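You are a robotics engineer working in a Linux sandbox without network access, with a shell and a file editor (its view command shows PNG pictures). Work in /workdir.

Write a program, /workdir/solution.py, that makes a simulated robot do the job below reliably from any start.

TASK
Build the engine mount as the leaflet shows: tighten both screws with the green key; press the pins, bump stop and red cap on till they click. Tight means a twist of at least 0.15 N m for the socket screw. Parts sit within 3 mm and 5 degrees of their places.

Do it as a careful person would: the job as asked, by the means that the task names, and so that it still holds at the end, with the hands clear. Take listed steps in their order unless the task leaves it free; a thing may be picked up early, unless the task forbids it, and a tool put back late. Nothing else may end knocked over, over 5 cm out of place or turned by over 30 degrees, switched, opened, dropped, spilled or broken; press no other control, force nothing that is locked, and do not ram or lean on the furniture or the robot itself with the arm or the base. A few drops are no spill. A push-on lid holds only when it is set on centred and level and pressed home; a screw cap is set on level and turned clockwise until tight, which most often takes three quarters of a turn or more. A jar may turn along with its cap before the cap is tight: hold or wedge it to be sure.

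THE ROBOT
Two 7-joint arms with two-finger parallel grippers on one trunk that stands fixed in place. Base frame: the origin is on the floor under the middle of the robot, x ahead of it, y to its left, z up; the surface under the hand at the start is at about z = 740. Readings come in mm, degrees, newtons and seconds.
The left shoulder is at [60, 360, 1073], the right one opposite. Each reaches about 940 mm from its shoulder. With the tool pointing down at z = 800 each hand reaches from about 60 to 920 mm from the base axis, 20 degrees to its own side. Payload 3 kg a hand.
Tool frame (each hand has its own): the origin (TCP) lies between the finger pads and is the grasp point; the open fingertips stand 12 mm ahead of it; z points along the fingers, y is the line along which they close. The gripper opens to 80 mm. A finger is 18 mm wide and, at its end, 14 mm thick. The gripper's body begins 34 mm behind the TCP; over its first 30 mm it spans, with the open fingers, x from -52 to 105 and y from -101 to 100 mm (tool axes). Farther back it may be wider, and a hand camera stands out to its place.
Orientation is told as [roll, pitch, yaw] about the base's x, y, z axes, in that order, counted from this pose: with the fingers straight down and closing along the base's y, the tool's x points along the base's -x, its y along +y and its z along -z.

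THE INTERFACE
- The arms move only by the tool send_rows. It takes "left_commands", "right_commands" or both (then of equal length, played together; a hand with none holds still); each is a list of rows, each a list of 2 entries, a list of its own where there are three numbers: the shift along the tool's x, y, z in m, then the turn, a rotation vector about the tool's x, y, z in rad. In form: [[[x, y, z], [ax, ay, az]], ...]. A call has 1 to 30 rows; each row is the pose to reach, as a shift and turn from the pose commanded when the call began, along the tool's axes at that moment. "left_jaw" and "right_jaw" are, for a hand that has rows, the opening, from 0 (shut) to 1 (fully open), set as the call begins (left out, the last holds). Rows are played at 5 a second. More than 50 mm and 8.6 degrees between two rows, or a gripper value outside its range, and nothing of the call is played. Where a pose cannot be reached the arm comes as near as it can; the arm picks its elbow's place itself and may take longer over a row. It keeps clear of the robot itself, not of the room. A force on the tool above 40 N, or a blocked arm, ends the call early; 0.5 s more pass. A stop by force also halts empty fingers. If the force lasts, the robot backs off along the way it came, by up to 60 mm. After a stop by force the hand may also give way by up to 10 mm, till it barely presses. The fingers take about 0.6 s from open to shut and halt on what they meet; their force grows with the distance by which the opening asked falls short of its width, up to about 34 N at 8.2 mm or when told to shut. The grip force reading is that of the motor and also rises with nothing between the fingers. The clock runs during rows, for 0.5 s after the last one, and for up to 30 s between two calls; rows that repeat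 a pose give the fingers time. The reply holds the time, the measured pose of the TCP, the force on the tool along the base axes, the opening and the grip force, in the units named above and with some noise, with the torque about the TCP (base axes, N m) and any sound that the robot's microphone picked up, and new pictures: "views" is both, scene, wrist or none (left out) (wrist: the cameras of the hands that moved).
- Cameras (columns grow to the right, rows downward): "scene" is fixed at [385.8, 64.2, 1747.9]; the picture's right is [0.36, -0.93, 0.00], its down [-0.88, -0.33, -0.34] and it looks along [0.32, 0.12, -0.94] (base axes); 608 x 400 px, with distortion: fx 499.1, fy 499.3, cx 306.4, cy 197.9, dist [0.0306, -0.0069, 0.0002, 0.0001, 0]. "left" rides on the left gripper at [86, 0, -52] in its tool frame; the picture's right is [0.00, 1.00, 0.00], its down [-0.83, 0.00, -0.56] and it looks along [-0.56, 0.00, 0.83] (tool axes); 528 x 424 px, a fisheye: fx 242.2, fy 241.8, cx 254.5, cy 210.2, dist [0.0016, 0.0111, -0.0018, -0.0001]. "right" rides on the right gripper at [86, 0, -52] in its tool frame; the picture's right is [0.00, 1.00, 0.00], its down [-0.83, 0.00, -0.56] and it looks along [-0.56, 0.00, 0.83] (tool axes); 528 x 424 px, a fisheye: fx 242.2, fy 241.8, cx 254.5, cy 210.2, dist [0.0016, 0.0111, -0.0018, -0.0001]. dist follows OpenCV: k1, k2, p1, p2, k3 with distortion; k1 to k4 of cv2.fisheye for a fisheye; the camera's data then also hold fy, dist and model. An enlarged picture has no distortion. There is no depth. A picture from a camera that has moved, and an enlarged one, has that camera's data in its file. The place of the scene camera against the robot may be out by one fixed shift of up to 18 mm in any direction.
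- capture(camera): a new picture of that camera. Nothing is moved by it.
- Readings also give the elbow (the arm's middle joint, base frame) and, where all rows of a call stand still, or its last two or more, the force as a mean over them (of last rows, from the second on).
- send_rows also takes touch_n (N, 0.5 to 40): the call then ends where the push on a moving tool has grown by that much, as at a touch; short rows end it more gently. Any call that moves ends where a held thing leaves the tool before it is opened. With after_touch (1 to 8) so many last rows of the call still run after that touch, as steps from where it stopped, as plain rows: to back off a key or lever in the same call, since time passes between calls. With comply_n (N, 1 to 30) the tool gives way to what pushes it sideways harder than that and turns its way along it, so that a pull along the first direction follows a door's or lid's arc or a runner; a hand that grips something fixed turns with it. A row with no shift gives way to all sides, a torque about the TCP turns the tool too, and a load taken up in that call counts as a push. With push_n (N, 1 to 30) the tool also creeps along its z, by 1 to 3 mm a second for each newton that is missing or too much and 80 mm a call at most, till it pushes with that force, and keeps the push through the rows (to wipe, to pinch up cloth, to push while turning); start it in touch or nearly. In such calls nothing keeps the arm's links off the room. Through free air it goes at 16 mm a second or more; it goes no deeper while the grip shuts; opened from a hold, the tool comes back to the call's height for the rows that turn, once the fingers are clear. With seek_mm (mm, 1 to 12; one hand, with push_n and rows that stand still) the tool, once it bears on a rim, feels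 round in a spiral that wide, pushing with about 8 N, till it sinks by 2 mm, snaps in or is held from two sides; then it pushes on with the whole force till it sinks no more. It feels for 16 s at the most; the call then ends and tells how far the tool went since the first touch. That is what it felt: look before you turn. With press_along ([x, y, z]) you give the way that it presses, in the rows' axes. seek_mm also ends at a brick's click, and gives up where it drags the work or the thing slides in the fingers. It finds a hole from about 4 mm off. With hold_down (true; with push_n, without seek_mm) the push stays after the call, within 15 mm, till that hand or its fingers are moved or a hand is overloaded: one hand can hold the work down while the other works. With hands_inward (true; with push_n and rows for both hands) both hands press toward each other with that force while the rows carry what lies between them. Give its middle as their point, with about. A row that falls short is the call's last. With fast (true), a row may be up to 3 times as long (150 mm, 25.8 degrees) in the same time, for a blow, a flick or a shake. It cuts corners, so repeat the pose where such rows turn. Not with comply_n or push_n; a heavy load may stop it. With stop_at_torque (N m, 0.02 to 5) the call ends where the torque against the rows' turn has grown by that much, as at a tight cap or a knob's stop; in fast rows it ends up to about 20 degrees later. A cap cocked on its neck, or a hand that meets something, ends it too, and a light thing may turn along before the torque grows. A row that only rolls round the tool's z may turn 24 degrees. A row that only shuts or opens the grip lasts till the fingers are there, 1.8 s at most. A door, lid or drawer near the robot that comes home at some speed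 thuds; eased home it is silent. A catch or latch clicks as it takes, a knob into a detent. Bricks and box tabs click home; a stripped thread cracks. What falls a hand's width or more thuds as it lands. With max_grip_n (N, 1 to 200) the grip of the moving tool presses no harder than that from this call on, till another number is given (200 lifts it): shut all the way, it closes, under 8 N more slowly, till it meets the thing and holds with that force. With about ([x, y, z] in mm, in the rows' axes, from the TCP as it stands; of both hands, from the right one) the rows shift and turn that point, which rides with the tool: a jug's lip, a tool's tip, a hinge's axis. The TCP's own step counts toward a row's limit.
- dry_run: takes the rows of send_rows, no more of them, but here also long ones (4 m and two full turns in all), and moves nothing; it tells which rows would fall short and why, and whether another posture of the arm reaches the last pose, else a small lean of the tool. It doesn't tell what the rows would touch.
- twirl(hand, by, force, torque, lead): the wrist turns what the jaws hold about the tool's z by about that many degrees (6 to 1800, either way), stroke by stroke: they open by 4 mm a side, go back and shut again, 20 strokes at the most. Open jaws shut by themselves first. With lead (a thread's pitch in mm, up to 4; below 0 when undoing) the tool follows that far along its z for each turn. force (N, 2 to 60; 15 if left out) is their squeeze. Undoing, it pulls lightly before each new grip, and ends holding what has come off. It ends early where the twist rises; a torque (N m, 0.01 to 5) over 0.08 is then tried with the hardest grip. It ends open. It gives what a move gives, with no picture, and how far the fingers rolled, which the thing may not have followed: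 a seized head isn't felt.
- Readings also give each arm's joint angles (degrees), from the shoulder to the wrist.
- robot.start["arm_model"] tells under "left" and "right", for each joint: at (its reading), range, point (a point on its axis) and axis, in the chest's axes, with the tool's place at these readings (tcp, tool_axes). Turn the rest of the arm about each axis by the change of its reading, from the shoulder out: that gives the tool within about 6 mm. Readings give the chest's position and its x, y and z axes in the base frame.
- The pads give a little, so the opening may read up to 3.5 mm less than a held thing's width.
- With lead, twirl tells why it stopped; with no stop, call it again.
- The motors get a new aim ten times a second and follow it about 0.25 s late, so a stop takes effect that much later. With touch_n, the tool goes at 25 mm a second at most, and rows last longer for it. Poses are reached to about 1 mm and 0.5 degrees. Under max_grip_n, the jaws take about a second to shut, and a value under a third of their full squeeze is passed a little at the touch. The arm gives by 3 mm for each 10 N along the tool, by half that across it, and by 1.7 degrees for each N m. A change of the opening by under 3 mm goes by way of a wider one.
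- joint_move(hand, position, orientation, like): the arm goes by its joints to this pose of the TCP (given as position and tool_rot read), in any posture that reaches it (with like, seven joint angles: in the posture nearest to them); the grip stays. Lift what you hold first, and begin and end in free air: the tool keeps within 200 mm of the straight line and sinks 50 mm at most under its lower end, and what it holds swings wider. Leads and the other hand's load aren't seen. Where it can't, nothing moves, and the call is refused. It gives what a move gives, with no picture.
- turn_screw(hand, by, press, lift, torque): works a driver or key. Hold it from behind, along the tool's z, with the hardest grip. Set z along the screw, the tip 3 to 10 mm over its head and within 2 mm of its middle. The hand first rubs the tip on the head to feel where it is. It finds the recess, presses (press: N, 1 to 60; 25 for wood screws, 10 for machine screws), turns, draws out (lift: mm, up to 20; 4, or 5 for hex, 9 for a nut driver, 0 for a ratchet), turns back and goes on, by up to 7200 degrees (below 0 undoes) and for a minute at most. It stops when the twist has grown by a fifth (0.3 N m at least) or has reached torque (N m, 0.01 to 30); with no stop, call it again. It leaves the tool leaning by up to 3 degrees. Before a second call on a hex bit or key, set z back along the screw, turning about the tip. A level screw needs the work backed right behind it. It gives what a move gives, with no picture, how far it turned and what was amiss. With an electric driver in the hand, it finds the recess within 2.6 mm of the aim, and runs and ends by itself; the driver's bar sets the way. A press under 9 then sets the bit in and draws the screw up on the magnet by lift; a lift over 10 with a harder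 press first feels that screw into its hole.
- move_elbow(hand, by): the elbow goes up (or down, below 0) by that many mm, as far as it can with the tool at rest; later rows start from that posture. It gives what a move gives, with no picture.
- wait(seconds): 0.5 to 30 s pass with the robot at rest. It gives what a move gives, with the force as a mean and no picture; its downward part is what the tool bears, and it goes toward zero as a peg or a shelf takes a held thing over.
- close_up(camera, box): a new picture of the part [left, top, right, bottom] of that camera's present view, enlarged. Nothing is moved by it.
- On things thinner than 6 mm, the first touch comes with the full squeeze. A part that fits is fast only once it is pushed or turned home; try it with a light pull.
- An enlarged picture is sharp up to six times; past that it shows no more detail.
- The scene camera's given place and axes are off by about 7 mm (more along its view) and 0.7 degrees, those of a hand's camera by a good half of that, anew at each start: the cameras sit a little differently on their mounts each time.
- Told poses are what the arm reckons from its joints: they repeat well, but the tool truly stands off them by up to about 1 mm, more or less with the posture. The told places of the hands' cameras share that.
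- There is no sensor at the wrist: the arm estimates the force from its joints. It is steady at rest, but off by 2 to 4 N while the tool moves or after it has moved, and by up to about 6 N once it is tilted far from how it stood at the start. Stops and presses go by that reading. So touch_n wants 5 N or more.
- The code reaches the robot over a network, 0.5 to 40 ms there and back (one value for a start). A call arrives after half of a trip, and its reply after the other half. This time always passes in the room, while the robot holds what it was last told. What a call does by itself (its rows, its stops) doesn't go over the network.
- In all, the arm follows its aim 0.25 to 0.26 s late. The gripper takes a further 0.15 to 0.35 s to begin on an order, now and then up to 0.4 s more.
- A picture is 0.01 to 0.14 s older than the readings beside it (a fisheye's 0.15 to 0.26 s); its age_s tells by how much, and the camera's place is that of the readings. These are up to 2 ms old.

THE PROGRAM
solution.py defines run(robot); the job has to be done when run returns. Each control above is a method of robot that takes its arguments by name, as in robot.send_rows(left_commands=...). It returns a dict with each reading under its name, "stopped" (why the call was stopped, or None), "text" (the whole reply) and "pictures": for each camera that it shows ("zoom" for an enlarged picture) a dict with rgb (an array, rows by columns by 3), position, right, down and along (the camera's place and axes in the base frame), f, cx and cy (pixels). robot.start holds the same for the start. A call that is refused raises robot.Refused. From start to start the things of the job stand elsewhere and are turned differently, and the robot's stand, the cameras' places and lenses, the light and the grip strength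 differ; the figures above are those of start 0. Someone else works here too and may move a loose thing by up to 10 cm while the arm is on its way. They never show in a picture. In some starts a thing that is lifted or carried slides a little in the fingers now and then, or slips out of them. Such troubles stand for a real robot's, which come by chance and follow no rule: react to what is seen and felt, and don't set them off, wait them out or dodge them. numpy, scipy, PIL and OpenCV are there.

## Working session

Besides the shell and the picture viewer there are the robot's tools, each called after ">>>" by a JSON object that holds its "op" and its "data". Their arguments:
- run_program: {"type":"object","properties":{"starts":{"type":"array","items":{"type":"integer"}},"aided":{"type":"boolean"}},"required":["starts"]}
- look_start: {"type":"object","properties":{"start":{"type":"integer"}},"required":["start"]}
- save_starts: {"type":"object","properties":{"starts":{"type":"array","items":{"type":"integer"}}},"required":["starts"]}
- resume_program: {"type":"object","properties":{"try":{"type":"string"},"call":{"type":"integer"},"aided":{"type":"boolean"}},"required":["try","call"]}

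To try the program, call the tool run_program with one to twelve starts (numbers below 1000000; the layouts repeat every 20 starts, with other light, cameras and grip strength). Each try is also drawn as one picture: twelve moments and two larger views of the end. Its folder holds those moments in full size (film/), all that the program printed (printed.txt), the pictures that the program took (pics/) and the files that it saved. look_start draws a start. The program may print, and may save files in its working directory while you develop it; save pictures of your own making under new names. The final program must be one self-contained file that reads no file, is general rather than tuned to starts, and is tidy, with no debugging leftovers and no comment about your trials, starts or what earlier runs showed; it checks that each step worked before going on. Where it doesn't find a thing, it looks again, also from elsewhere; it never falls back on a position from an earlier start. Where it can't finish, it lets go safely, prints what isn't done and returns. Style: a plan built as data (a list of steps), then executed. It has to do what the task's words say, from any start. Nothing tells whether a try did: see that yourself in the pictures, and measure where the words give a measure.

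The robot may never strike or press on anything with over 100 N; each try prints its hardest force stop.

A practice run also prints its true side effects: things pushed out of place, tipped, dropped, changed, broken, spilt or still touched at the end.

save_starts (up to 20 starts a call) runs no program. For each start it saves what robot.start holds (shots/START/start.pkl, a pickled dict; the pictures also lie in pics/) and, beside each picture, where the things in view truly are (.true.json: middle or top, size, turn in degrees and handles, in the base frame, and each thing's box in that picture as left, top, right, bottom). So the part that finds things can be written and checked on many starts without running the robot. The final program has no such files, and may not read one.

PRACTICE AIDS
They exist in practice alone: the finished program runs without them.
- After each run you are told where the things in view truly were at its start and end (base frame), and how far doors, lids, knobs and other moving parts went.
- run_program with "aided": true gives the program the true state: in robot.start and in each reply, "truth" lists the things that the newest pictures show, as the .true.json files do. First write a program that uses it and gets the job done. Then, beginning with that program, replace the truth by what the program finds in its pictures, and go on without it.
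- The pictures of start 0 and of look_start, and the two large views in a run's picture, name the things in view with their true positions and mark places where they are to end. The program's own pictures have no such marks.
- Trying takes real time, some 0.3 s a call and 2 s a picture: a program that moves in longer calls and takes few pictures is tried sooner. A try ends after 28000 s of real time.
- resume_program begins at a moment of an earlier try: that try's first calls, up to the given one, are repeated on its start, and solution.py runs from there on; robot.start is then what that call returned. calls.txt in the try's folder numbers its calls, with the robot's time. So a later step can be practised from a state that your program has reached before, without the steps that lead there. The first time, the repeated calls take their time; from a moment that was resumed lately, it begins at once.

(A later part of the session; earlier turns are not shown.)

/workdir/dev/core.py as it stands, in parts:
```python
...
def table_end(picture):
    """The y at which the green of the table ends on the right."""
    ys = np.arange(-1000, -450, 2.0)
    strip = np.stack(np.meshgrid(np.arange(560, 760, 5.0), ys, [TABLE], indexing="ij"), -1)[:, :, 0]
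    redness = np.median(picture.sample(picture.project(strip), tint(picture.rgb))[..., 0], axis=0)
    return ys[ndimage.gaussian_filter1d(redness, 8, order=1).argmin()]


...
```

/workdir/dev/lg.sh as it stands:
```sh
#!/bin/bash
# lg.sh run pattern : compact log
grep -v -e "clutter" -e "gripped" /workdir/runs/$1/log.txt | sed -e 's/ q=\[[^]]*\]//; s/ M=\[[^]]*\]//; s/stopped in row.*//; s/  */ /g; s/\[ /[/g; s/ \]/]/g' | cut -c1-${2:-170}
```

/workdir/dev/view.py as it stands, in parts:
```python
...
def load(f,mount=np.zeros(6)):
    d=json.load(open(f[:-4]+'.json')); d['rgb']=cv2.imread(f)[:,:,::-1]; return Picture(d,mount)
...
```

>>> {"op": "run_program", "data": {"starts": [28,37,39,30,31,33,44,60], "aided": true}}

```text
start 28: the program ran to its end; ended at 1461 s after 812 calls; force stops 0; side effects: none; picture: runs/037_start28/film.png
truly, at the start (base frame, mm): rubber ring middle [831.0, 183.0, 745.0], turned -157.0 degrees; rubber ring middle [646.0, 58.0, 745.0], turned 150.0 degrees; rubber ring middle [648.0, 221.0, 745.0], turned -171.0 degrees; rubber ring middle [754.0, 47.0, 745.0], turned 55.0 degrees; mount bush middle [728.0, 187.0, 756.0], turned 45.0 degrees; mount bush middle [731.0, -58.0, 756.0], turned -134.0 degrees; cast mount arm middle [629.0, -119.0, 756.0], turned -102.0 degrees; ribbed top plate middle [756.0, -480.0, 748.0], turned -32.0 degrees; socket screw middle [714.0, -291.0, 754.0], turned -90.0 degrees; socket screw middle [714.0, -335.0, 754.0], turned -90.0 degrees; locating pin middle [714.0, -379.0, 761.0], turned -90.0 degrees; locating pin middle [762.0, -335.0, 761.0], turned -90.0 degrees; orange bump stop middle [762.0, -291.0, 761.0], turned -90.0 degrees; red thread cap middle [622.0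, -237.0, 750.0], turned 15.0 degrees; green t-handle key middle [858.0, -330.0, 792.0], turned -90.0 degrees; green plug middle [770.0, 333.0, 763.0], turned 90.0 degrees
truly, at the end (base frame, mm): rubber ring middle [818.0, -65.0, 807.0], turned 134.0 degrees; rubber ring middle [818.0, -155.0, 765.0], turned -10.0 degrees; rubber ring middle [818.0, -155.0, 807.0], turned -21.0 degrees; rubber ring middle [818.0, -65.0, 765.0], turned 52.0 degrees; mount bush middle [818.0, -155.0, 786.0], turned 93.0 degrees; mount bush middle [818.0, -65.0, 786.0], turned -104.0 degrees; cast mount arm middle [794.0, -109.0, 786.0], turned -91.0 degrees; ribbed top plate middle [818.0, -110.0, 821.0], turned 90.0 degrees; socket screw middle [818.0, -65.0, 815.0], turned -20.0 degrees; socket screw middle [818.0, -155.0, 815.0], turned -34.0 degrees; locating pin middle [765.0, -157.0, 787.0], turned 30.0 degrees; locating pin middle [766.0, -61.0, 787.0], turned 19.0 degrees; orange bump stop middle [765.0, -93.0, 788.0], turned 30.0 degrees; red thread cap middle [765.0, -127.0, 793.0], turned -145.0 degrees; red plug middle [770.0, 443.0, 763.0], turned 90.0 degrees; red plug middle [770.0, 497.0, 763.0], turned 90.0 degrees

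start 37: the program ran to its end; ended at 1662 s after 880 calls; force stops 0; side effects: none; picture: runs/037_start37/film.png
truly, at the start (base frame, mm): rubber ring middle [926.0, 260.0, 745.0], turned -67.0 degrees; rubber ring middle [625.0, 219.0, 745.0], turned 12.0 degrees; rubber ring middle [828.0, 158.0, 745.0], turned 86.0 degrees; rubber ring middle [807.0, 66.0, 745.0], turned -136.0 degrees; mount bush middle [611.0, 120.0, 756.0], turned 178.0 degrees; mount bush middle [729.0, 45.0, 756.0], turned 11.0 degrees; cast mount arm middle [658.0, -80.0, 756.0], turned -90.0 degrees; ribbed top plate middle [615.0, -236.0, 748.0], turned -64.0 degrees; socket screw middle [714.0, -291.0, 754.0], turned -90.0 degrees; socket screw middle [714.0, -335.0, 754.0], turned -90.0 degrees; locating pin middle [714.0, -379.0, 761.0], turned -90.0 degrees; locating pin middle [762.0, -335.0, 761.0], turned -90.0 degrees; orange bump stop middle [762.0, -291.0, 761.0], turned -90.0 degrees; red thread cap middle [840.0, -491.0, 750.0], turned 59.0 degrees; green plug middle [770.0, 333.0, 763.0], turned 90.0 degrees; green plug middle [770.0, 387.0, 763.0], turned 90.0 degrees
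truly, at the end (base frame, mm): rubber ring middle [818.0, -155.0, 807.0], turned 163.0 degrees; rubber ring middle [818.0, -155.0, 765.0], turned 120.0 degrees; rubber ring middle [818.0, -65.0, 807.0], turned 15.0 degrees; rubber ring middle [818.0, -65.0, 765.0], turned -76.0 degrees; mount bush middle [818.0, -155.0, 786.0], turned -82.0 degrees; mount bush middle [819.0, -65.0, 786.0], turned 51.0 degrees; cast mount arm middle [794.0, -109.0, 786.0], turned -91.0 degrees; ribbed top plate middle [817.0, -110.0, 821.0], turned 89.0 degrees; socket screw middle [818.0, -65.0, 815.0], turned -15.0 degrees; socket screw middle [818.0, -155.0, 815.0], turned -48.0 degrees; locating pin middle [765.0, -157.0, 787.0], turned 32.0 degrees; locating pin middle [766.0, -61.0, 787.0], turned 19.0 degrees; orange bump stop middle [765.0, -93.0, 788.0], turned 37.0 degrees; red thread cap middle [765.0, -127.0, 793.0], turned 70.0 degrees; red plug middle [770.0, 443.0, 763.0], turned 90.0 degrees; red plug middle [770.0, 497.0, 763.0], turned 90.0 degrees
fit the bush 2: the bush is no longer where it was

start 39: the program ran to its end; ended at 2623 s after 1539 calls; force stops 0; side effects: none; picture: runs/037_start39/film.png
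truly, at the start (base frame, mm): rubber ring middle [833.0, 260.0, 745.0], turned -168.0 degrees; rubber ring middle [610.0, 201.0, 745.0], turned 8.0 degrees; rubber ring middle [695.0, 354.0, 745.0], turned -144.0 degrees; rubber ring middle [740.0, 285.0, 745.0], turned -87.0 degrees; mount bush middle [876.0, 432.0, 756.0], turned 177.0 degrees; mount bush middle [704.0, 214.0, 756.0], turned 51.0 degrees; cast mount arm middle [673.0, 70.0, 756.0], turned -3.0 degrees; ribbed top plate middle [590.0, -225.0, 748.0], turned 95.0 degrees; socket screw middle [714.0, -141.0, 754.0], turned -90.0 degrees; socket screw middle [714.0, -185.0, 754.0], turned -90.0 degrees; locating pin middle [714.0, -229.0, 761.0], turned -90.0 degrees; locating pin middle [762.0, -185.0, 761.0], turned -90.0 degrees; orange bump stop middle [762.0, -141.0, 761.0], turned -90.0 degrees; red thread cap middle [671.0, -65.0, 750.0], turned -27.0 degrees; green t-handle key middle [858.0, -180.0, 792.0], turned -90.0 degrees; green plug middle [770.0, 483.0, 763.0], turned 90.0 degrees
truly, at the end (base frame, mm): rubber ring middle [818.0, 85.0, 765.0], turned 132.0 degrees; rubber ring middle [818.0, -5.0, 765.0], turned -62.0 degrees; rubber ring middle [818.0, -5.0, 807.0], turned 116.0 degrees; rubber ring middle [819.0, 85.0, 807.0], turned -137.0 degrees; mount bush middle [818.0, -5.0, 786.0], turned 124.0 degrees; mount bush middle [818.0, 85.0, 786.0], turned 0.0 degrees; cast mount arm middle [793.0, 40.0, 786.0], turned -90.0 degrees; ribbed top plate middle [819.0, 40.0, 821.0], turned -91.0 degrees; socket screw middle [818.0, 85.0, 815.0], turned 116.0 degrees; socket screw middle [818.0, -5.0, 815.0], turned -58.0 degrees; locating pin middle [765.0, -7.0, 787.0],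 turned 13.0 degrees; locating pin middle [765.0, 89.0, 788.0], turned -7.0 degrees; orange bump stop middle [765.0, 56.0, 788.0], turned -91.0 degrees; red thread cap middle [765.0, 22.0, 793.0], turned 92.0 degrees; green plug middle [770.0, 483.0, 763.0], turned 90.0 degrees; green plug middle [770.0, 537.0, 763.0], turned 90.0 degrees
fit the cast arm: the hand was stopped on its way up
tighten screw 1: the screw's head doesn't show

start 30: the program ran to its end; ended at 1744 s after 885 calls; force stops 0; side effects: none; picture: runs/037_start30/film.png
truly, at the start (base frame, mm): rubber ring middle [739.0, -123.0, 745.0], turned 178.0 degrees; rubber ring middle [785.0, 243.0, 745.0], turned -42.0 degrees; rubber ring middle [607.0, 196.0, 745.0], turned 37.0 degrees; rubber ring middle [688.0, 201.0, 745.0], turned -73.0 degrees; mount bush middle [849.0, 164.0, 756.0], turned -145.0 degrees; mount bush middle [710.0, 86.0, 756.0], turned 28.0 degrees; cast mount arm middle [609.0, -63.0, 756.0], turned 25.0 degrees; ribbed top plate middle [632.0, -442.0, 748.0], turned -16.0 degrees; socket screw middle [714.0, -291.0, 754.0], turned -90.0 degrees; socket screw middle [714.0, -335.0, 754.0], turned -90.0 degrees; locating pin middle [714.0, -379.0, 761.0], turned -90.0 degrees; locating pin middle [762.0, -335.0, 761.0], turned -90.0 degrees; orange bump stop middle [762.0, -291.0, 761.0], turned -90.0 degrees; red thread cap middle [810.0, 77.0, 750.0], turned -179.0 degrees
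truly, at the end (base frame, mm): rubber ring middle [819.0, -65.0, 765.0], turned 8.0 degrees; rubber ring middle [819.0, -65.0, 807.0], turned -123.0 degrees; rubber ring middle [818.0, -155.0, 807.0], turned -15.0 degrees; rubber ring middle [818.0, -155.0, 765.0], turned -84.0 degrees; mount bush middle [818.0, -155.0, 786.0], turned -146.0 degrees; mount bush middle [819.0, -65.0, 786.0], turned 57.0 degrees; cast mount arm middle [794.0, -109.0, 786.0], turned -91.0 degrees; ribbed top plate middle [818.0, -110.0, 821.0], turned 89.0 degrees; socket screw middle [818.0, -65.0, 815.0], turned -24.0 degrees; socket screw middle [818.0, -155.0, 815.0], turned -51.0 degrees; locating pin middle [764.0, -157.0, 787.0], turned 34.0 degrees; locating pin middle [766.0, -61.0, 787.0], turned 20.0 degrees; orange bump stop middle [765.0, -93.0, 788.0], turned 30.0 degrees; red thread cap middle [765.0, -127.0, 793.0], turned -119.0 degrees; red plug middle [770.0, 443.0, 763.0], turned 90.0 degrees; red plug middle [770.0, 497.0, 763.0], turned 90.0 degrees
fit the bush 2: the bush doesn't go down
fit the upper ring 2: the hand was stopped on its way up

start 31: the program ran to its end; ended at 1875 s after 1067 calls; force stops 0; side effects: none; picture: runs/037_start31/film.png
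truly, at the start (base frame, mm): rubber ring middle [852.0, 265.0, 745.0], turned 157.0 degrees; rubber ring middle [671.0, 250.0, 745.0], turned -41.0 degrees; rubber ring middle [757.0, 204.0, 745.0], turned 179.0 degrees; rubber ring middle [602.0, 332.0, 745.0], turned -8.0 degrees; mount bush middle [594.0, 124.0, 756.0], turned 88.0 degrees; mount bush middle [607.0, 252.0, 756.0], turned -55.0 degrees; cast mount arm middle [658.0, 14.0, 756.0], turned 68.0 degrees; ribbed top plate middle [643.0, -210.0, 748.0], turned -78.0 degrees; socket screw middle [714.0, -191.0, 754.0], turned -90.0 degrees; socket screw middle [714.0, -235.0, 754.0], turned -90.0 degrees; locating pin middle [714.0, -279.0, 761.0], turned -90.0 degrees; locating pin middle [762.0, -235.0, 761.0], turned -90.0 degrees; orange bump stop middle [762.0, -191.0, 761.0], turned -90.0 degrees; red thread cap middle [855.0, 166.0, 750.0], turned 26.0 degrees; green plug middle [770.0, 433.0, 763.0], turned 90.0 degrees; green plug middle [770.0, 487.0, 763.0], turned 90.0 degrees
truly, at the end (base frame, mm): rubber ring middle [818.0, -55.0, 765.0], turned 105.0 degrees; rubber ring middle [819.0, 35.0, 807.0], turned -122.0 degrees; rubber ring middle [819.0, 34.0, 765.0], turned 128.0 degrees; rubber ring middle [819.0, -55.0, 807.0], turned -97.0 degrees; mount bush middle [819.0, 35.0, 786.0], turned 28.0 degrees; mount bush middle [818.0, -55.0, 786.0], turned -147.0 degrees; cast mount arm middle [794.0, -10.0, 786.0], turned -90.0 degrees; ribbed top plate middle [818.0, -10.0, 821.0], turned 89.0 degrees; socket screw middle [818.0, 35.0, 815.0], turned 150.0 degrees; socket screw middle [818.0, -55.0, 815.0], turned -45.0 degrees; locating pin middle [765.0, -58.0, 787.0], turned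 -9.0 degrees; locating pin middle [766.0, 38.0, 787.0], turned -56.0 degrees; orange bump stop middle [766.0, 6.0, 788.0], turned 107.0 degrees; red thread cap middle [765.0, -28.0, 793.0], turned 51.0 degrees; green plug middle [770.0, 433.0, 763.0], turned 90.0 degrees; green plug middle [770.0, 487.0, 763.0], turned 90.0 degrees
fit the cast arm: the hand was stopped on its way up
press on the cap: the cap is no longer where it was

start 33: the program ran to its end; ended at 1730 s after 919 calls; force stops 2, the hardest at 40 N; side effects: none; picture: runs/037_start33/film.png
truly, at the start (base frame, mm): rubber ring middle [597.0, 101.0, 745.0], turned -140.0 degrees; rubber ring middle [651.0, 264.0, 745.0], turned -10.0 degrees; rubber ring middle [892.0, 94.0, 745.0], turned -12.0 degrees; rubber ring middle [770.0, 80.0, 745.0], turned 170.0 degrees; mount bush middle [707.0, 188.0, 756.0], turned -105.0 degrees; mount bush middle [812.0, 245.0, 756.0], turned -117.0 degrees; cast mount arm middle [638.0, -87.0, 756.0], turned -139.0 degrees; ribbed top plate middle [612.0, -384.0, 748.0], turned -60.0 degrees; socket screw middle [714.0, -291.0, 754.0], turned -90.0 degrees; socket screw middle [714.0, -335.0, 754.0], turned -90.0 degrees; locating pin middle [714.0, -379.0, 761.0], turned -90.0 degrees; locating pin middle [762.0, -335.0, 761.0], turned -90.0 degrees; orange bump stop middle [762.0, -291.0, 761.0], turned -90.0 degrees; red thread cap middle [722.0, 54.0, 750.0], turned -90.0 degrees; green plug middle [770.0, 333.0, 763.0], turned 90.0 degrees; green plug middle [770.0, 387.0, 763.0], turned 90.0 degrees
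truly, at the end (base frame, mm): rubber ring middle [818.0, -155.0, 765.0], turned 63.0 degrees; rubber ring middle [818.0, -155.0, 807.0], turned 110.0 degrees; rubber ring middle [819.0, -65.0, 807.0], turned -3.0 degrees; rubber ring middle [819.0, -65.0, 765.0], turned 116.0 degrees; mount bush middle [818.0, -155.0, 786.0], turned 73.0 degrees; mount bush middle [819.0, -65.0, 786.0], turned -180.0 degrees; cast mount arm middle [794.0, -109.0, 786.0], turned -90.0 degrees; ribbed top plate middle [819.0, -110.0, 821.0], turned 90.0 degrees; socket screw middle [818.0, -65.0, 815.0], turned -23.0 degrees; socket screw middle [818.0, -155.0, 815.0], turned -41.0 degrees; locating pin middle [765.0, -157.0, 787.0], turned 34.0 degrees; locating pin middle [766.0, -61.0, 787.0], turned 31.0 degrees; orange bump stop middle [765.0, -93.0, 788.0], turned 30.0 degrees; red thread cap middle [765.0, -127.0, 793.0], turned 13.0 degrees; red plug middle [770.0, 443.0, 763.0], turned 90.0 degrees; red plug middle [770.0, 497.0, 763.0], turned 90.0 degrees
fit the bush 1: the bush is no longer where it was
press on the pin 1: the hand was stopped on its way

start 44: the program ran to its end; ended at 858 s after 416 calls; force stops 0; side effects: none; picture: runs/037_start44/film.png
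truly, at the start (base frame, mm): rubber ring middle [599.0, 98.0, 745.0], turned -104.0 degrees; rubber ring middle [740.0, 37.0, 745.0], turned -41.0 degrees; rubber ring middle [714.0, 116.0, 745.0], turned 124.0 degrees; rubber ring middle [862.0, -19.0, 745.0], turned -73.0 degrees; mount bush middle [863.0, 43.0, 756.0], turned -100.0 degrees; mount bush middle [646.0, 170.0, 756.0], turned -119.0 degrees; cast mount arm middle [620.0, -95.0, 756.0], turned 97.0 degrees; ribbed top plate middle [624.0, -410.0, 748.0], turned -83.0 degrees; socket screw middle [714.0, -341.0, 754.0], turned -90.0 degrees; socket screw middle [714.0, -385.0, 754.0], turned -90.0 degrees; locating pin middle [714.0, -429.0, 761.0], turned -90.0 degrees; locating pin middle [762.0, -385.0, 761.0], turned -90.0 degrees; orange bump stop middle [762.0, -341.0, 761.0], turned -90.0 degrees; red thread cap middle [736.0, -26.0, 750.0], turned -39.0 degrees; green plug middle [770.0, 283.0, 763.0], turned 90.0 degrees; green plug middle [770.0, 337.0, 763.0], turned 90.0 degrees
truly, at the end (base frame, mm): rubber ring middle [599.0, 98.0, 745.0], turned -104.0 degrees; rubber ring middle [817.0, -115.0, 765.0], turned -32.0 degrees; rubber ring middle [818.0, -205.0, 765.0], turned 54.0 degrees; rubber ring middle [858.0, -138.0, 761.0], turned -46.0 degrees; mount bush middle [817.0, -115.0, 786.0], turned -140.0 degrees; mount bush middle [817.0, -205.0, 786.0], turned -178.0 degrees; cast mount arm middle [620.0, -95.0, 756.0], turned 97.0 degrees; ribbed top plate middle [624.0, -410.0, 748.0], turned -83.0 degrees; socket screw middle [714.0, -341.0, 754.0], turned -90.0 degrees; socket screw middle [714.0, -385.0, 754.0], turned -90.0 degrees; locating pin middle [714.0, -429.0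, 761.0], turned -90.0 degrees; locating pin middle [762.0, -385.0, 761.0], turned -90.0 degrees; orange bump stop middle [762.0, -341.0, 761.0], turned -90.0 degrees; red thread cap middle [736.0, -26.0, 750.0], turned -39.0 degrees; red plug middle [770.0, 447.0, 763.0], turned 90.0 degrees; red plug middle [770.0, 393.0, 763.0], turned 90.0 degrees
fit the lower ring 2: the ring is no longer where it was
make room for the cast arm: the hand was stopped on its way
make room for the cast arm: the hands find no way to take the fallen ring
make room for the cast arm: the hands find no way to take the fallen ring
make room for the cast arm: the hands find no way to take the fallen ring
make room for the cast arm: the hands find no way to take the fallen ring
make room for the cast arm: the hands find no way to take the fallen ring
FAILED 5 make room for the cast arm

start 60: the program ran to its end; ended at 1811 s after 1020 calls; force stops 0; side effects: none; picture: runs/037_start60/film.png
truly, at the start (base frame, mm): rubber ring middle [714.0, 412.0, 745.0], turned 179.0 degrees; rubber ring middle [802.0, 332.0, 745.0], turned -106.0 degrees; rubber ring middle [705.0, 180.0, 745.0], turned 38.0 degrees; rubber ring middle [598.0, 114.0, 745.0], turned 134.0 degrees; mount bush middle [737.0, -17.0, 756.0], turned 106.0 degrees; mount bush middle [735.0, 247.0, 756.0], turned 118.0 degrees; cast mount arm middle [645.0, -9.0, 756.0], turned 98.0 degrees; ribbed top plate middle [628.0, -232.0, 748.0], turned 42.0 degrees; socket screw middle [714.0, -141.0, 754.0], turned -90.0 degrees; socket screw middle [714.0, -185.0, 754.0], turned -90.0 degrees; locating pin middle [714.0, -229.0, 761.0], turned -90.0 degrees; locating pin middle [762.0, -185.0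, 761.0], turned -90.0 degrees; orange bump stop middle [762.0, -141.0, 761.0], turned -90.0 degrees; red thread cap middle [803.0, -155.0, 750.0], turned 82.0 degrees; green t-handle key middle [858.0, -180.0, 792.0], turned -90.0 degrees; mount foot middle [818.0, 40.0, 782.0], turned -90.0 degrees
truly, at the end (base frame, mm): rubber ring middle [818.0, -4.0, 807.0], turned 79.0 degrees; rubber ring middle [819.0, 86.0, 807.0], turned -156.0 degrees; rubber ring middle [818.0, 85.0, 765.0], turned -23.0 degrees; rubber ring middle [818.0, -4.0, 765.0], turned 31.0 degrees; mount bush middle [818.0, 86.0, 786.0], turned 95.0 degrees; mount bush middle [818.0, -4.0, 786.0], turned 36.0 degrees; cast mount arm middle [794.0, 41.0, 786.0], turned -90.0 degrees; ribbed top plate middle [818.0, 41.0, 821.0], turned -90.0 degrees; socket screw middle [818.0, 85.0, 815.0], turned 123.0 degrees; socket screw middle [818.0, -5.0, 815.0], turned -131.0 degrees; locating pin middle [765.0, -6.0, 787.0], turned 109.0 degrees; locating pin middle [766.0, 90.0, 787.0], turned -9.0 degrees; orange bump stop middle [765.0, 57.0, 788.0], turned -90.0 degrees; red thread cap middle [765.0, 23.0, 793.0], turned 172.0 degrees; green plug middle [770.0, 483.0, 763.0], turned 90.0 degrees; green plug middle [770.0, 537.0, 763.0], turned 90.0 degrees
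fit the cast arm: the cast arm is no longer where it was
```

```bash
cd /workdir && dev/lg.sh 037_start44 200 | sed -n '/STEP 5/,$p' | grep -v -e "found" -e " tray " | head -60; ls runs/037_start44/*.png
```

```text
[222] == STEP 5 make room for the cast arm t 446.30 cpu 89 05:06:12
[222] room ring [861.05 -17.54 740.] 0.10 63.37
[222] carry ring 0.02 [710. -186. 740.] <r c400 t35 w40 tip4.5 turn0 0.17> <r c300 t35 w40 tip4.5 turn0 1.00>
[227] pick ring <r c400 t35 w40 tip4.5 turn0 0.17> [861.78 -17.66 740.] [0.72 -0.12 0.] 0.67 0.00 #28
[232] reference [-0.33 0.25 0.] 0.60 #29 TRUE [-0.42 -0.96 -0.4] tilt 0 vs 0
[234] SOUND heard thud
[234] STOP 
[234] TROUBLE the hand was stopped on its way
[270] seek ring [881. -139.5 750.] 0.75 [856.45 -136.66 757.78] 18.12 -2.92 752.00 #31
[270] seek ring [881. -139.5 750.] 0.75 [856.45 -136.66 757.78] 18.12 -2.92 752.00 #32
[270] seek ring [881. -139.5 750.] 0.75 [856.45 -136.66 757.78] 18.12 -2.92 752.00 #33
[270] turnover ring 0 None None 0 None
[270] TROUBLE the hands find no way to take the fallen ring
[306] seek ring [858. -136.74 764.53] 0.78 [856.26 -136.79 757.79] 18.16 -2.20 752.00 #35
[306] seek ring [858. -136.74 764.53] 0.78 [856.26 -136.79 757.79] 18.16 -2.20 752.00 #36
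[306] seek ring [858. -136.74 764.53] 0.78 [856.26 -136.79 757.79] 18.16 -2.20 752.00 #37
[306] turnover ring 0 None None 0 None
[306] TROUBLE the hands find no way to take the fallen ring
[342] seek ring [857.82 -136.85 764.54] 0.77 [856.33 -136.81 757.82] 18.25 -1.26 752.00 #39
[342] seek ring [857.82 -136.85 764.54] 0.77 [856.33 -136.81 757.82] 18.25 -1.26 752.00 #40
[342] seek ring [857.82 -136.85 764.54] 0.77 [856.33 -136.81 757.82] 18.25 -1.26 752.00 #41
[342] turnover ring 0 None None 0 None
[342] TROUBLE the hands find no way to take the fallen ring
[378] seek ring [857.9 -136.85 764.57] 0.76 [856.21 -136.71 757.9] 18.49 -1.42 752.00 #43
[378] seek ring [857.9 -136.85 764.57] 0.76 [856.21 -136.71 757.9] 18.49 -1.42 752.00 #44
[378] seek ring [857.9 -136.85 764.57] 0.76 [856.21 -136.71 757.9] 18.49 -1.42 752.00 #45
[378] turnover ring 0 None None 0 None
[378] TROUBLE the hands find no way to take the fallen ring
[414] seek ring [857.79 -136.75 764.64] 0.77 [856.24 -136.57 757.9] 18.51 -2.61 752.00 #47
[414] seek ring [857.79 -136.75 764.64] 0.77 [856.24 -136.57 757.9] 18.51 -2.61 752.00 #48
[414] seek ring [857.79 -136.75 764.64] 0.77 [856.24 -136.57 757.9] 18.51 -2.61 752.00 #49
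[414] turnover ring 0 None None 0 None
[414] TROUBLE the hands find no way to take the fallen ring
[414] FAILED
[416] == END
runs/037_start44/film.png
runs/037_start44/v001_map.png
runs/037_start44/v009_map.png
runs/037_start44/v030_map.png
runs/037_start44/v034_map.png
runs/037_start44/v038_map.png
runs/037_start44/v042_map.png
runs/037_start44/v046_map.png
```

```bash
cd /workdir && for s in 28 37 39 30 31 33 60; do echo "--- $s"; dev/lg.sh 037_start$s 190 | grep -E "TROUBLE|STOP|SHORT|OFF AIM|UNTANGLE|turnover|SOUND.*thud|MISS|STUCK|SLID|FAILED" | sed -e 's/; the commanded.*//' | cut -c1-170; done; grep -h STOP runs/037_start33/log.txt | cut -c1-300
```

```text
--- 28
[414] MISS 1 [0.81 -0.05 7.01]
[432] MISS 1 [-0.05 -0.76 7.11]
--- 37
[121] OFF AIM [np.float64(550.0), np.float64(450.0), np.float64(905.0), 180, 0] [-1.7 -0.3 -2.9] [-0.2 -0.2 0.1] | p=[548.3 449.7 902.1] F=[-0.3 -1.6 0.] w=54.0 
[183] TROUBLE the bush is no longer where it was
[486] MISS 1 [0.19 0.3 5.62]
[592] MISS 1 [0.23 0.29 6.02]
--- 39
[186] STOP 
[186] TROUBLE the hand was stopped on its way up
[417] MISS 1 [4.12 -2.21 20.72]
[433] SHORT 7.07 | p=[809.3 86.5 920.1] F=[-0.3 1.4 -0.8] w=69.4 right hand out of reach, appro: row 8 (row 8: the arm is stretched; shor
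[435] SHORT 55.38 | p=[808.9 86.2 905.9] F=[-1.1 1.2 -1.] w=69.4 right hand out of reach, appro: row 2 (row 2: the arm is stretched; shor
[450] SHORT 32.11 | p=[810.7 88. 902.8] F=[1.2 1.1 -2.] w=69.4 right hand out of reach, appro: row 3 (row 3: the arm is stretched; shor
[456] SHORT 5.68 | p=[808.1 94.8 928.] F=[1.1 0.6 -1.7] w=69.4 right hand out of reach, appro: row 3 (row 3: the arm is stretched; shor
[464] SHORT 36.60 | p=[811.1 88. 902.8] F=[-0.5 1.4 -0.8] w=69.4 right hand out of reach, appro: row 1 (row 1: the arm is stretched; shor
[476] SHORT 13.45 | p=[812.6 82.9 921.3] F=[0. 0. -1.4] w=69.4 right hand out of reach, appro: row 3 (row 3: the arm is stretched; shor
[478] SHORT 40.32 | p=[807.2 88.8 901.] F=[-0.5 1.7 -1.3] w=69.4 right hand out of reach, appro: row 2 (row 2: the arm is stretched; shor
[484] SHORT 9.28 | p=[806.4 91.9 926.2] F=[0.9 1.7 -1.3] w=69.4 right hand out of reach, appro: row 2 (row 2: the arm is stretched; shor
[492] SHORT 33.22 | p=[811.6 90.2 899.6] F=[0.4 1. -2.3] w=69.4 right hand out of reach, appro: row 2 (row 2: the arm is stretched; shor
[505] SHORT 15.68 | p=[806.6 98. 920.9] F=[0.3 1. -1.2] w=69.4 right hand out of reach, appro: row 2 (row 2: the arm is stretched; shor
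[507] SHORT 26.31 | p=[807.7 89. 899.1] F=[0.3 0.9 -1.1] w=69.4 right hand out of reach, appro: row 3 (row 3: the arm is stretched; shor
[516] SHORT 6.24 | p=[806.7 96. 923.8] F=[-0.3 -0.6 -1.8] w=69.4 right hand out of reach, appro: row 5 (row 5: the arm is stretched; shor
[519] SHORT 13.01 | p=[806.2 93.2 919.7] F=[-0.3 0.3 -1.7] w=69.4 right hand out of reach, appro: row 2 (row 2: the arm is stretched; shor
[521] SHORT 28.20 | p=[807.2 88.4 898.4] F=[-0.6 1. -1.3] w=69.4 right hand out of reach, appro: row 2 (row 2: the arm is stretched; shor
[530] SHORT 6.30 | p=[806.1 95.7 923.1] F=[-0.4 0.1 -1.6] w=69.4 right hand out of reach, appro: row 4 (row 4: the arm is stretched; shor
[533] SHORT 20.18 | p=[805.6 93.7 921.4] F=[-0.8 0.7 -1.1] w=69.4 right hand out of reach, appro: row 1 (row 1: the arm is stretched; shor
[535] SHORT 26.40 | p=[804.9 89. 895.2] F=[1.1 1.2 -1.1] w=69.4 right hand out of reach, appro: row 2 (row 2: the arm is stretched; shor
[547] SHORT 24.52 | p=[801.6 100. 923.8] F=[0.1 0.8 -2.] w=69.4 right hand out of reach, appro: row 1 (row 1: the arm is stretched; shor
[549] SHORT 26.40 | p=[805.4 90.3 897.4] F=[0.4 -0.1 -1.4] w=69.4 right hand out of reach, appro: row 2 (row 2: the arm is stretched; shor
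[562] SHORT 22.34 | p=[802.4 99.7 923.1] F=[0.5 0.3 -1.4] w=69.4 right hand out of reach, appro: row 1 (row 1: the arm is stretched; shor
[564] SHORT 27.82 | p=[806.7 89.3 896.4] F=[1. 0.2 -1.8] w=69.4 right hand out of reach, appro: row 2 (row 2: the arm is stretched; shor
[577] SHORT 13.64 | p=[808.3 89.1 919.7] F=[0.3 -0.5 -1.8] w=69.4 right hand out of reach, appro: row 2 (row 2: the arm is stretched; shor
[579] SHORT 40.21 | p=[807.9 88.2 897.5] F=[0. 0.3 -1.6] w=69.4 right hand out of reach, appro: row 1 (row 1: the arm is stretched; shor
[591] SHORT 9.65 | p=[811.5 83.8 916.2] F=[-0.6 1.8 -2.1] w=69.4 right hand out of reach, appro: row 3 (row 3: the arm is stretched; shor
[592] SHORT 17.51 | p=[809.3 88.7 914.8] F=[1.1 0.5 -1.9] w=69.4 right hand out of reach, appro: row 3 (row 3: the arm is stretched; shor
[592] MISS 1 [-1.76 -0.72 16.8]
[598] SHORT 12.36 | p=[809.3 88.8 923.7] F=[1.2 0.8 -1.1] w=69.4 right hand out of reach, appro: row 1 (row 1: the arm is stretched; shor
[608] SHORT 13.36 | p=[807.3 84. 917.2] F=[-0.2 1.2 -1.9] w=69.4 right hand out of reach, appro: row 2 (row 2: the arm is stretched; shor
[608] MISS 2 [-3.13 -2.86 11.8]
[610] SHORT 10.06 | p=[806.2 82.5 917.] F=[0.4 0.9 -1.1] w=69.4 right hand out of reach, appro: row 1 (row 1: the arm is stretched; shor
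[610] STUCK [-1.07 -0.49 -0.2] | p=[806.2 82.5 917.] F=[0.4 0.9 -1.1] w=69.4 right hand out of reach, appro: row 1 (row 1: the arm is stretched; shor
[613] SHORT 10.50 | p=[806.7 82.9 927.2] F=[0.6 0.4 -2.9] w=69.4 right hand out of reach, appro: row 1 (row 1: the arm is stretched; shor
[619] SHORT 10.85 | p=[807.3 81.7 927.6] F=[-0.5 1.9 -1.8] w=69.4 right hand out of reach, appro: row 4 (row 4: the arm is stretched; shor
[625] SHORT 35.89 | p=[806.6 83.2 923.5] F=[0.4 0. -1.9] w=69.4 right hand out of reach, appro: row 4 (row 4: the arm is stretched; shor
[626] SHORT 18.12 | p=[806.6 84. 923.3] F=[-0.7 0.1 -1.6] w=69.4 right hand out of reach, appro: row 1 (row 1: the arm is stretched; shor
[627] SHORT 53.01 | p=[804.2 84.1 871.8] F=[-0.6 1.6 3.8] w=69.4 right hand out of reach, appro: row 3 (row 3: the arm is stretched; shor the right tool went since the : 
[627] MISS 3 [-4.85 -2.29 -33.91]
[630] SHORT 56.72 | p=[806.4 83.7 905.2] F=[0.4 -1. -2.6] w=69.4 right hand out of reach, appro: row 6 (row 6: the arm is stretched; shor
[636] SHORT 7.43 | p=[809.4 79.4 905.2] F=[0.1 0. -1.9] w=69.4 right hand out of reach, appro: row 4 (row 4: the arm is stretched; shor
[639] SHORT 30.02 | p=[809.5 79.4 906.4] F=[0.2 0. -2.3] w=69.4 right hand out of reach, appro: row 1 (row 1: the arm is stretched; shor
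[641] TROUBLE the screw's head doesn't show
[681] OFF AIM [np.float64(854.0), np.float64(-318.0), np.float64(936.1040177971005), np.float64(181.7671218147132), np.float64(-50.79762879245277)] [1. -6.7 -0.7] [-1.55 
[719] turnover key 0.44 <r c364 t30 w70 tip1.5 turn0 0.96> <r c90 t30 w70 tip1.5 turn0 0.56> 0 (array([638. , -328. , 741.11]), False)
[772] turnover key 0.27 <r c270 t50 w70 tip1.5 turn180 0.99> <r c180 t-40 w70 tip1.5 turn180 0.35> 0 (array([857.73, -179.23, 744.]), True)
[1143] MISS 1 [-0.33 -1.1 6.95]
--- 30
[177] TROUBLE the bush doesn't go down
[179] SOUND heard thud
[179] STOP 
[181] OFF AIM [np.float64(700.0), np.float64(470.0), np.float64(1010.0), 180, 0] [-1.7 -3.5 -0.9] [-0. -0.1 0.] | p=[698.3 466.5 1009.1] F=[0.7 -0.1 -0.7] w=79.8 
[311] STOP 
[311] TROUBLE the hand was stopped on its way up
[397] in hand SLID [-0. 0.4 -2.59] [0.01 0.01 0.17] 0.64 0.79 0.85 #56 TRUE [-0.58 0.83 -2.5] tilt 2 vs 0
[506] MISS 1 [0.1 -0.9 7.33]
--- 31
[186] STOP 
[186] TROUBLE the hand was stopped on its way up
[486] MISS 1 [-0.68 -0.4 7.1]
[569] MISS 1 [-0.78 -0.43 7.45]
[643] MISS 1 [-0.88 0.55 7.12]
[731] MISS 1 [-0.11 -0.12 7.06]
[823] MISS 1 [0.74 -0.96 7.15]
[989] in hand SLID [0. -0.38 -2.44] [-0. -0. 0.] 0.72 0.97 0.97 #142 TRUE [-0.41 0.55 -2.7] tilt 1 vs 0
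[1010] TROUBLE the cap is no longer where it was
--- 33
[1] STOP 
[1] UNTANGLE | p=[391.5 -649.3 1052.2] F=[0.3 4.1 1.8] w=80.1 stops so far: 1, the hardest at 40 N 
[2] STOP 
[132] TROUBLE the bush is no longer where it was
[359] in hand SLID [0. 0.28 -2.46] [0.12 0.02 -0.] 0.48 0.52 0.74 #54 TRUE [1.9 0.07 -2.4] tilt 1 vs 0
[548] MISS 1 [0.55 -1.11 7.18]
[764] STOP 
[764] TROUBLE the hand was stopped on its way
[904] in hand SLID [-0. -0.09 -2.35] [-0. 0. -0.] 0.94 0.94 0.94 #134 TRUE [-1.63 0.45 -1.4] tilt 0 vs 0
--- 60
[186] TROUBLE the cast arm is no longer where it was
[583] MISS 1 [1.64 0.23 7.79]
[665] MISS 1 [0.09 -0.08 6.68]
[963] OFF AIM [np.float64(550.0), np.float64(-424.0), np.float64(905.0), 180, 0] [2.4 -0.9 0.3] [0.1 0.2 0.3] | p=[552.4 -424.9 905.3] F=[0.7 1.3 -0.2] w=26.7 
[1] STOP stopped in row 6 (right hand): the force on the tool passed its limit at 40 N (the readings are from after the stop); the commanded pose is now the measured one
[2] STOP stopped in row 2 (right hand): the force on the tool passed its limit at 40 N (the readings are from after the stop); the commanded pose is now the measured one
[764] STOP stopped in row 1 (right hand): the held thing left the tool; the commanded pose is now the measured one
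```

```bash
cd /workdir && head -8 runs/037_start33/log.txt | cut -c1-330; head -6 runs/037_start33/calls.txt; python3 - <<'E'
import sys; sys.path.insert(0,'/workdir/dev')
from view import *
for s in (28,37,39,30,31,33,44,60):
    for side in ('right',):
        d=json.load(open(f'/workdir/runs/037_start{s}/pics/000_{side}.json')); print(s,np.array(d['position']),np.array(d['right']),table_end(load(f'/workdir/runs/037_start{s}/pics/000_right.png')))
for s in range(20):
    st=pickle.load(open(f'/workdir/shots/{s}/start.pkl','rb')); print(s,st['right_position'],st['right_tool_rot'],st['right_joint angles'][:3],st['left_position'],st['left_joint angles'][:3])
print(st['arm_model']['right'])
E
```

```text
[0] == STEP 0 find the parts t 0.00 cpu 1 04:58:15
[1] STOP stopped in row 6 (right hand): the force on the tool passed its limit at 40 N (the readings are from after the stop); the commanded pose is now the measured one
[1] UNTANGLE | p=[ 391.5 -649.3 1052.2] F=[0.3 4.1 1.8] M=[-0.24 -0.15  0.23] w=80.1 q=[-43 -15   3 137  -6  62 -46] stops so far: 1, the hardest at 40 N stopped in row 6 (right hand): the force on the tool passed its limit a
[2] STOP stopped in row 2 (right hand): the force on the tool passed its limit at 40 N (the readings are from after the stop); the commanded pose is now the measured one
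[41] camera 24 [ 0.67  3.16  4.51  0.41 -0.1  -0.47  2.82  0.1   0.02] 0.18
[44] fingers [0.   0.67 0.  ] 0.49
[64] camera 23 [-0.27 -1.56  1.81  0.17 -0.38 -0.44  2.96 -2.02 -0.12] 0.14
[67] fingers [ 0.   0.2 -0. ] 0.67
1 1.6 s send_rows
2 2.4 s send_rows
3 5.3 s joint_move
4 8.0 s send_rows
5 10.6 s send_rows
6 11.9 s wait
28 [ 501.3 -357.  1110.3] [-0.  1.  0.] -730.0
37 [ 371.8 -261.6 1106.1] [0. 1. 0.] -720.0
39 [ 524.3 -236.6 1121.9] [-0.  1.  0.] -568.0
30 [ 366.4 -296.7 1078.4] [-0.  1.  0.] -726.0
31 [ 402.6 -169.3 1060.1] [-0.  1. -0.] -616.0
33 [ 164.7 -600.7 1148.5] [-0.  1.  0.] -732.0
44 [ 424.9 -342.9 1069.7] [-0.  1.  0.] -766.0
60 [ 499.2 -193.6 1050.2] [-0.  1.  0.] -574.0
0 [542.7, -248.1, 1026.8] [0.0, 0.0, 0.0] [7.5, -5.9, 5.4] [476.2, 268.5, 1056.9] [4.8, -20.2, 7.3]
1 [509.1, -316.7, 1094.2] [0.0, 0.1, -0.1] [0.8, -17.7, 4.3] [535.0, 125.5, 1094.8] [21.2, -4.0, 5.0]
2 [418.2, -355.9, 1068.5] [0.0, 0.0, 0.0] [0.2, -34.0, 0.5] [560.9, 147.4, 1026.6] [18.3, 2.1, 4.8]
3 [549.0, -307.2, 1042.8] [0.0, 0.0, 0.0] [2.9, -7.6, 3.2] [500.8, 136.7, 1040.9] [21.9, -7.1, 4.9]
4 [546.7, -334.0, 1011.9] [0.0, 0.0, 0.0] [-0.2, -6.1, 3.3] [406.7, 53.8, 1072.5] [31.6, -14.7, 9.3]
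5 [526.1, -260.6, 1022.1] [0.0, 0.0, 0.0] [6.1, -8.7, 5.8] [553.6, 123.7, 1088.0] [20.7, -0.8, 4.9]
6 [578.8, -264.0, 1041.5] [0.0, 0.0, 0.0] [5.8, -1.6, 4.7] [557.9, 271.7, 1092.7] [5.2, -8.1, 4.7]
7 [517.2, -339.4, 1020.7] [0.0, 0.0, 0.1] [2.6, -11.8, 0.0] [516.9, 159.4, 1066.0] [18.4, -7.9, 5.2]
8 [602.9, -297.0, 1088.4] [0.0, 0.1, 0.1] [5.6, -0.9, 1.0] [625.8, 157.2, 993.1] [15.3, 13.7, 4.7]
9 [536.5, -290.7, 1096.3] [0.0, 0.1, 0.0] [3.4, -12.4, 4.5] [475.6, 192.7, 1038.1] [13.7, -15.0, 8.0]
10 [477.4, -368.8, 1072.7] [0.0, 0.0, 0.0] [-1.3, -22.7, 0.1] [553.9, 113.2, 1032.0] [20.7, 3.1, 5.9]
11 [518.6, -214.8, 1027.4] [0.0, -0.1, 0.1] [11.3, -8.4, 6.1] [640.7, 239.8, 1036.4] [6.8, 9.6, 5.2]
12 [577.2, -189.2, 1035.1] [0.0, 0.1, 0.1] [13.7, 1.7, 4.6] [582.9, 246.6, 1001.7] [7.5, 2.5, 4.8]
13 [470.9, -339.8, 1066.2] [0.0, 0.0, 0.0] [2.2, -23.4, 0.6] [651.3, 138.5, 1020.3] [16.8, 16.9, 4.1]
14 [559.7, -284.0, 998.0] [0.0, 0.1, 0.2] [5.0, -1.9, 3.6] [610.4, 217.6, 994.7] [9.5, 8.4, 5.1]
15 [590.1, -213.9, 1098.2] [0.0, 0.0, 0.1] [10.9, -0.8, 4.5] [554.7, 260.5, 1086.5] [6.0, -8.0, 5.2]
16 [491.1, -238.7, 1011.9] [0.0, 0.1, 0.0] [8.9, -12.8, 6.7] [535.8, 130.1, 1010.5] [20.2, 0.7, 5.6]
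17 [551.8, -273.7, 1083.1] [0.1, 0.1, -0.2] [5.1, -8.7, 4.7] [491.2, 160.4, 1054.9] [18.4, -11.4, 6.3]
18 [621.7, -246.4, 1085.3] [0.0, 0.0, 0.0] [6.7, 3.8, 4.8] [559.1, 249.2, 1041.2] [5.4, -4.3, 7.1]
19 [512.1, -190.0, 1038.0] [0.0, 0.0, 0.0] [14.6, -8.8, 5.9] [440.2, 269.7, 1053.4] [5.9, -26.7, 7.1]
{'at': [14.62, -8.78, 5.87, 133.75, 1.08, 55.04, 19.8], 'range': [[-164.0, 164.0], [-99.0, 99.0], [-164.0, 164.0], [6.0, 174.0], [-164.0, 164.0], [-33.0, 179.0], [-209.0, 119.0]], 'point': [[60.0, -360.0, 0.0], [60.0, -360.0, 0.0], [13.3, -372.2, 312.3], [89.7, -343.5, 324.8], [429.6, -219.5, 172.1], [429.6, -219.5, 172.1], [512.3, -189.7, 65.0]], 'axis': [[0.0, 0.0, 1.0], [-0.2525, 0.9676, 0.0], [-0.1477, -0.0385, 0.9883], [-0.3489, 0.937, -0.0156], [0.7707, 0.2774, -0.5737], [-0.3388, 0.9409, -0.0002], [-0.0008, -0.0005, -1.0]], 'slides': [False, False, False, False, False, False, False], 'tcp': [512.2, -189.8, -35.0], 'tool_axes': [[-1.0, -0.0001, 0.0008], [-0.0001, 1.0, -0.0005], [-0.0008, -0.0005, -1.0]]}
```

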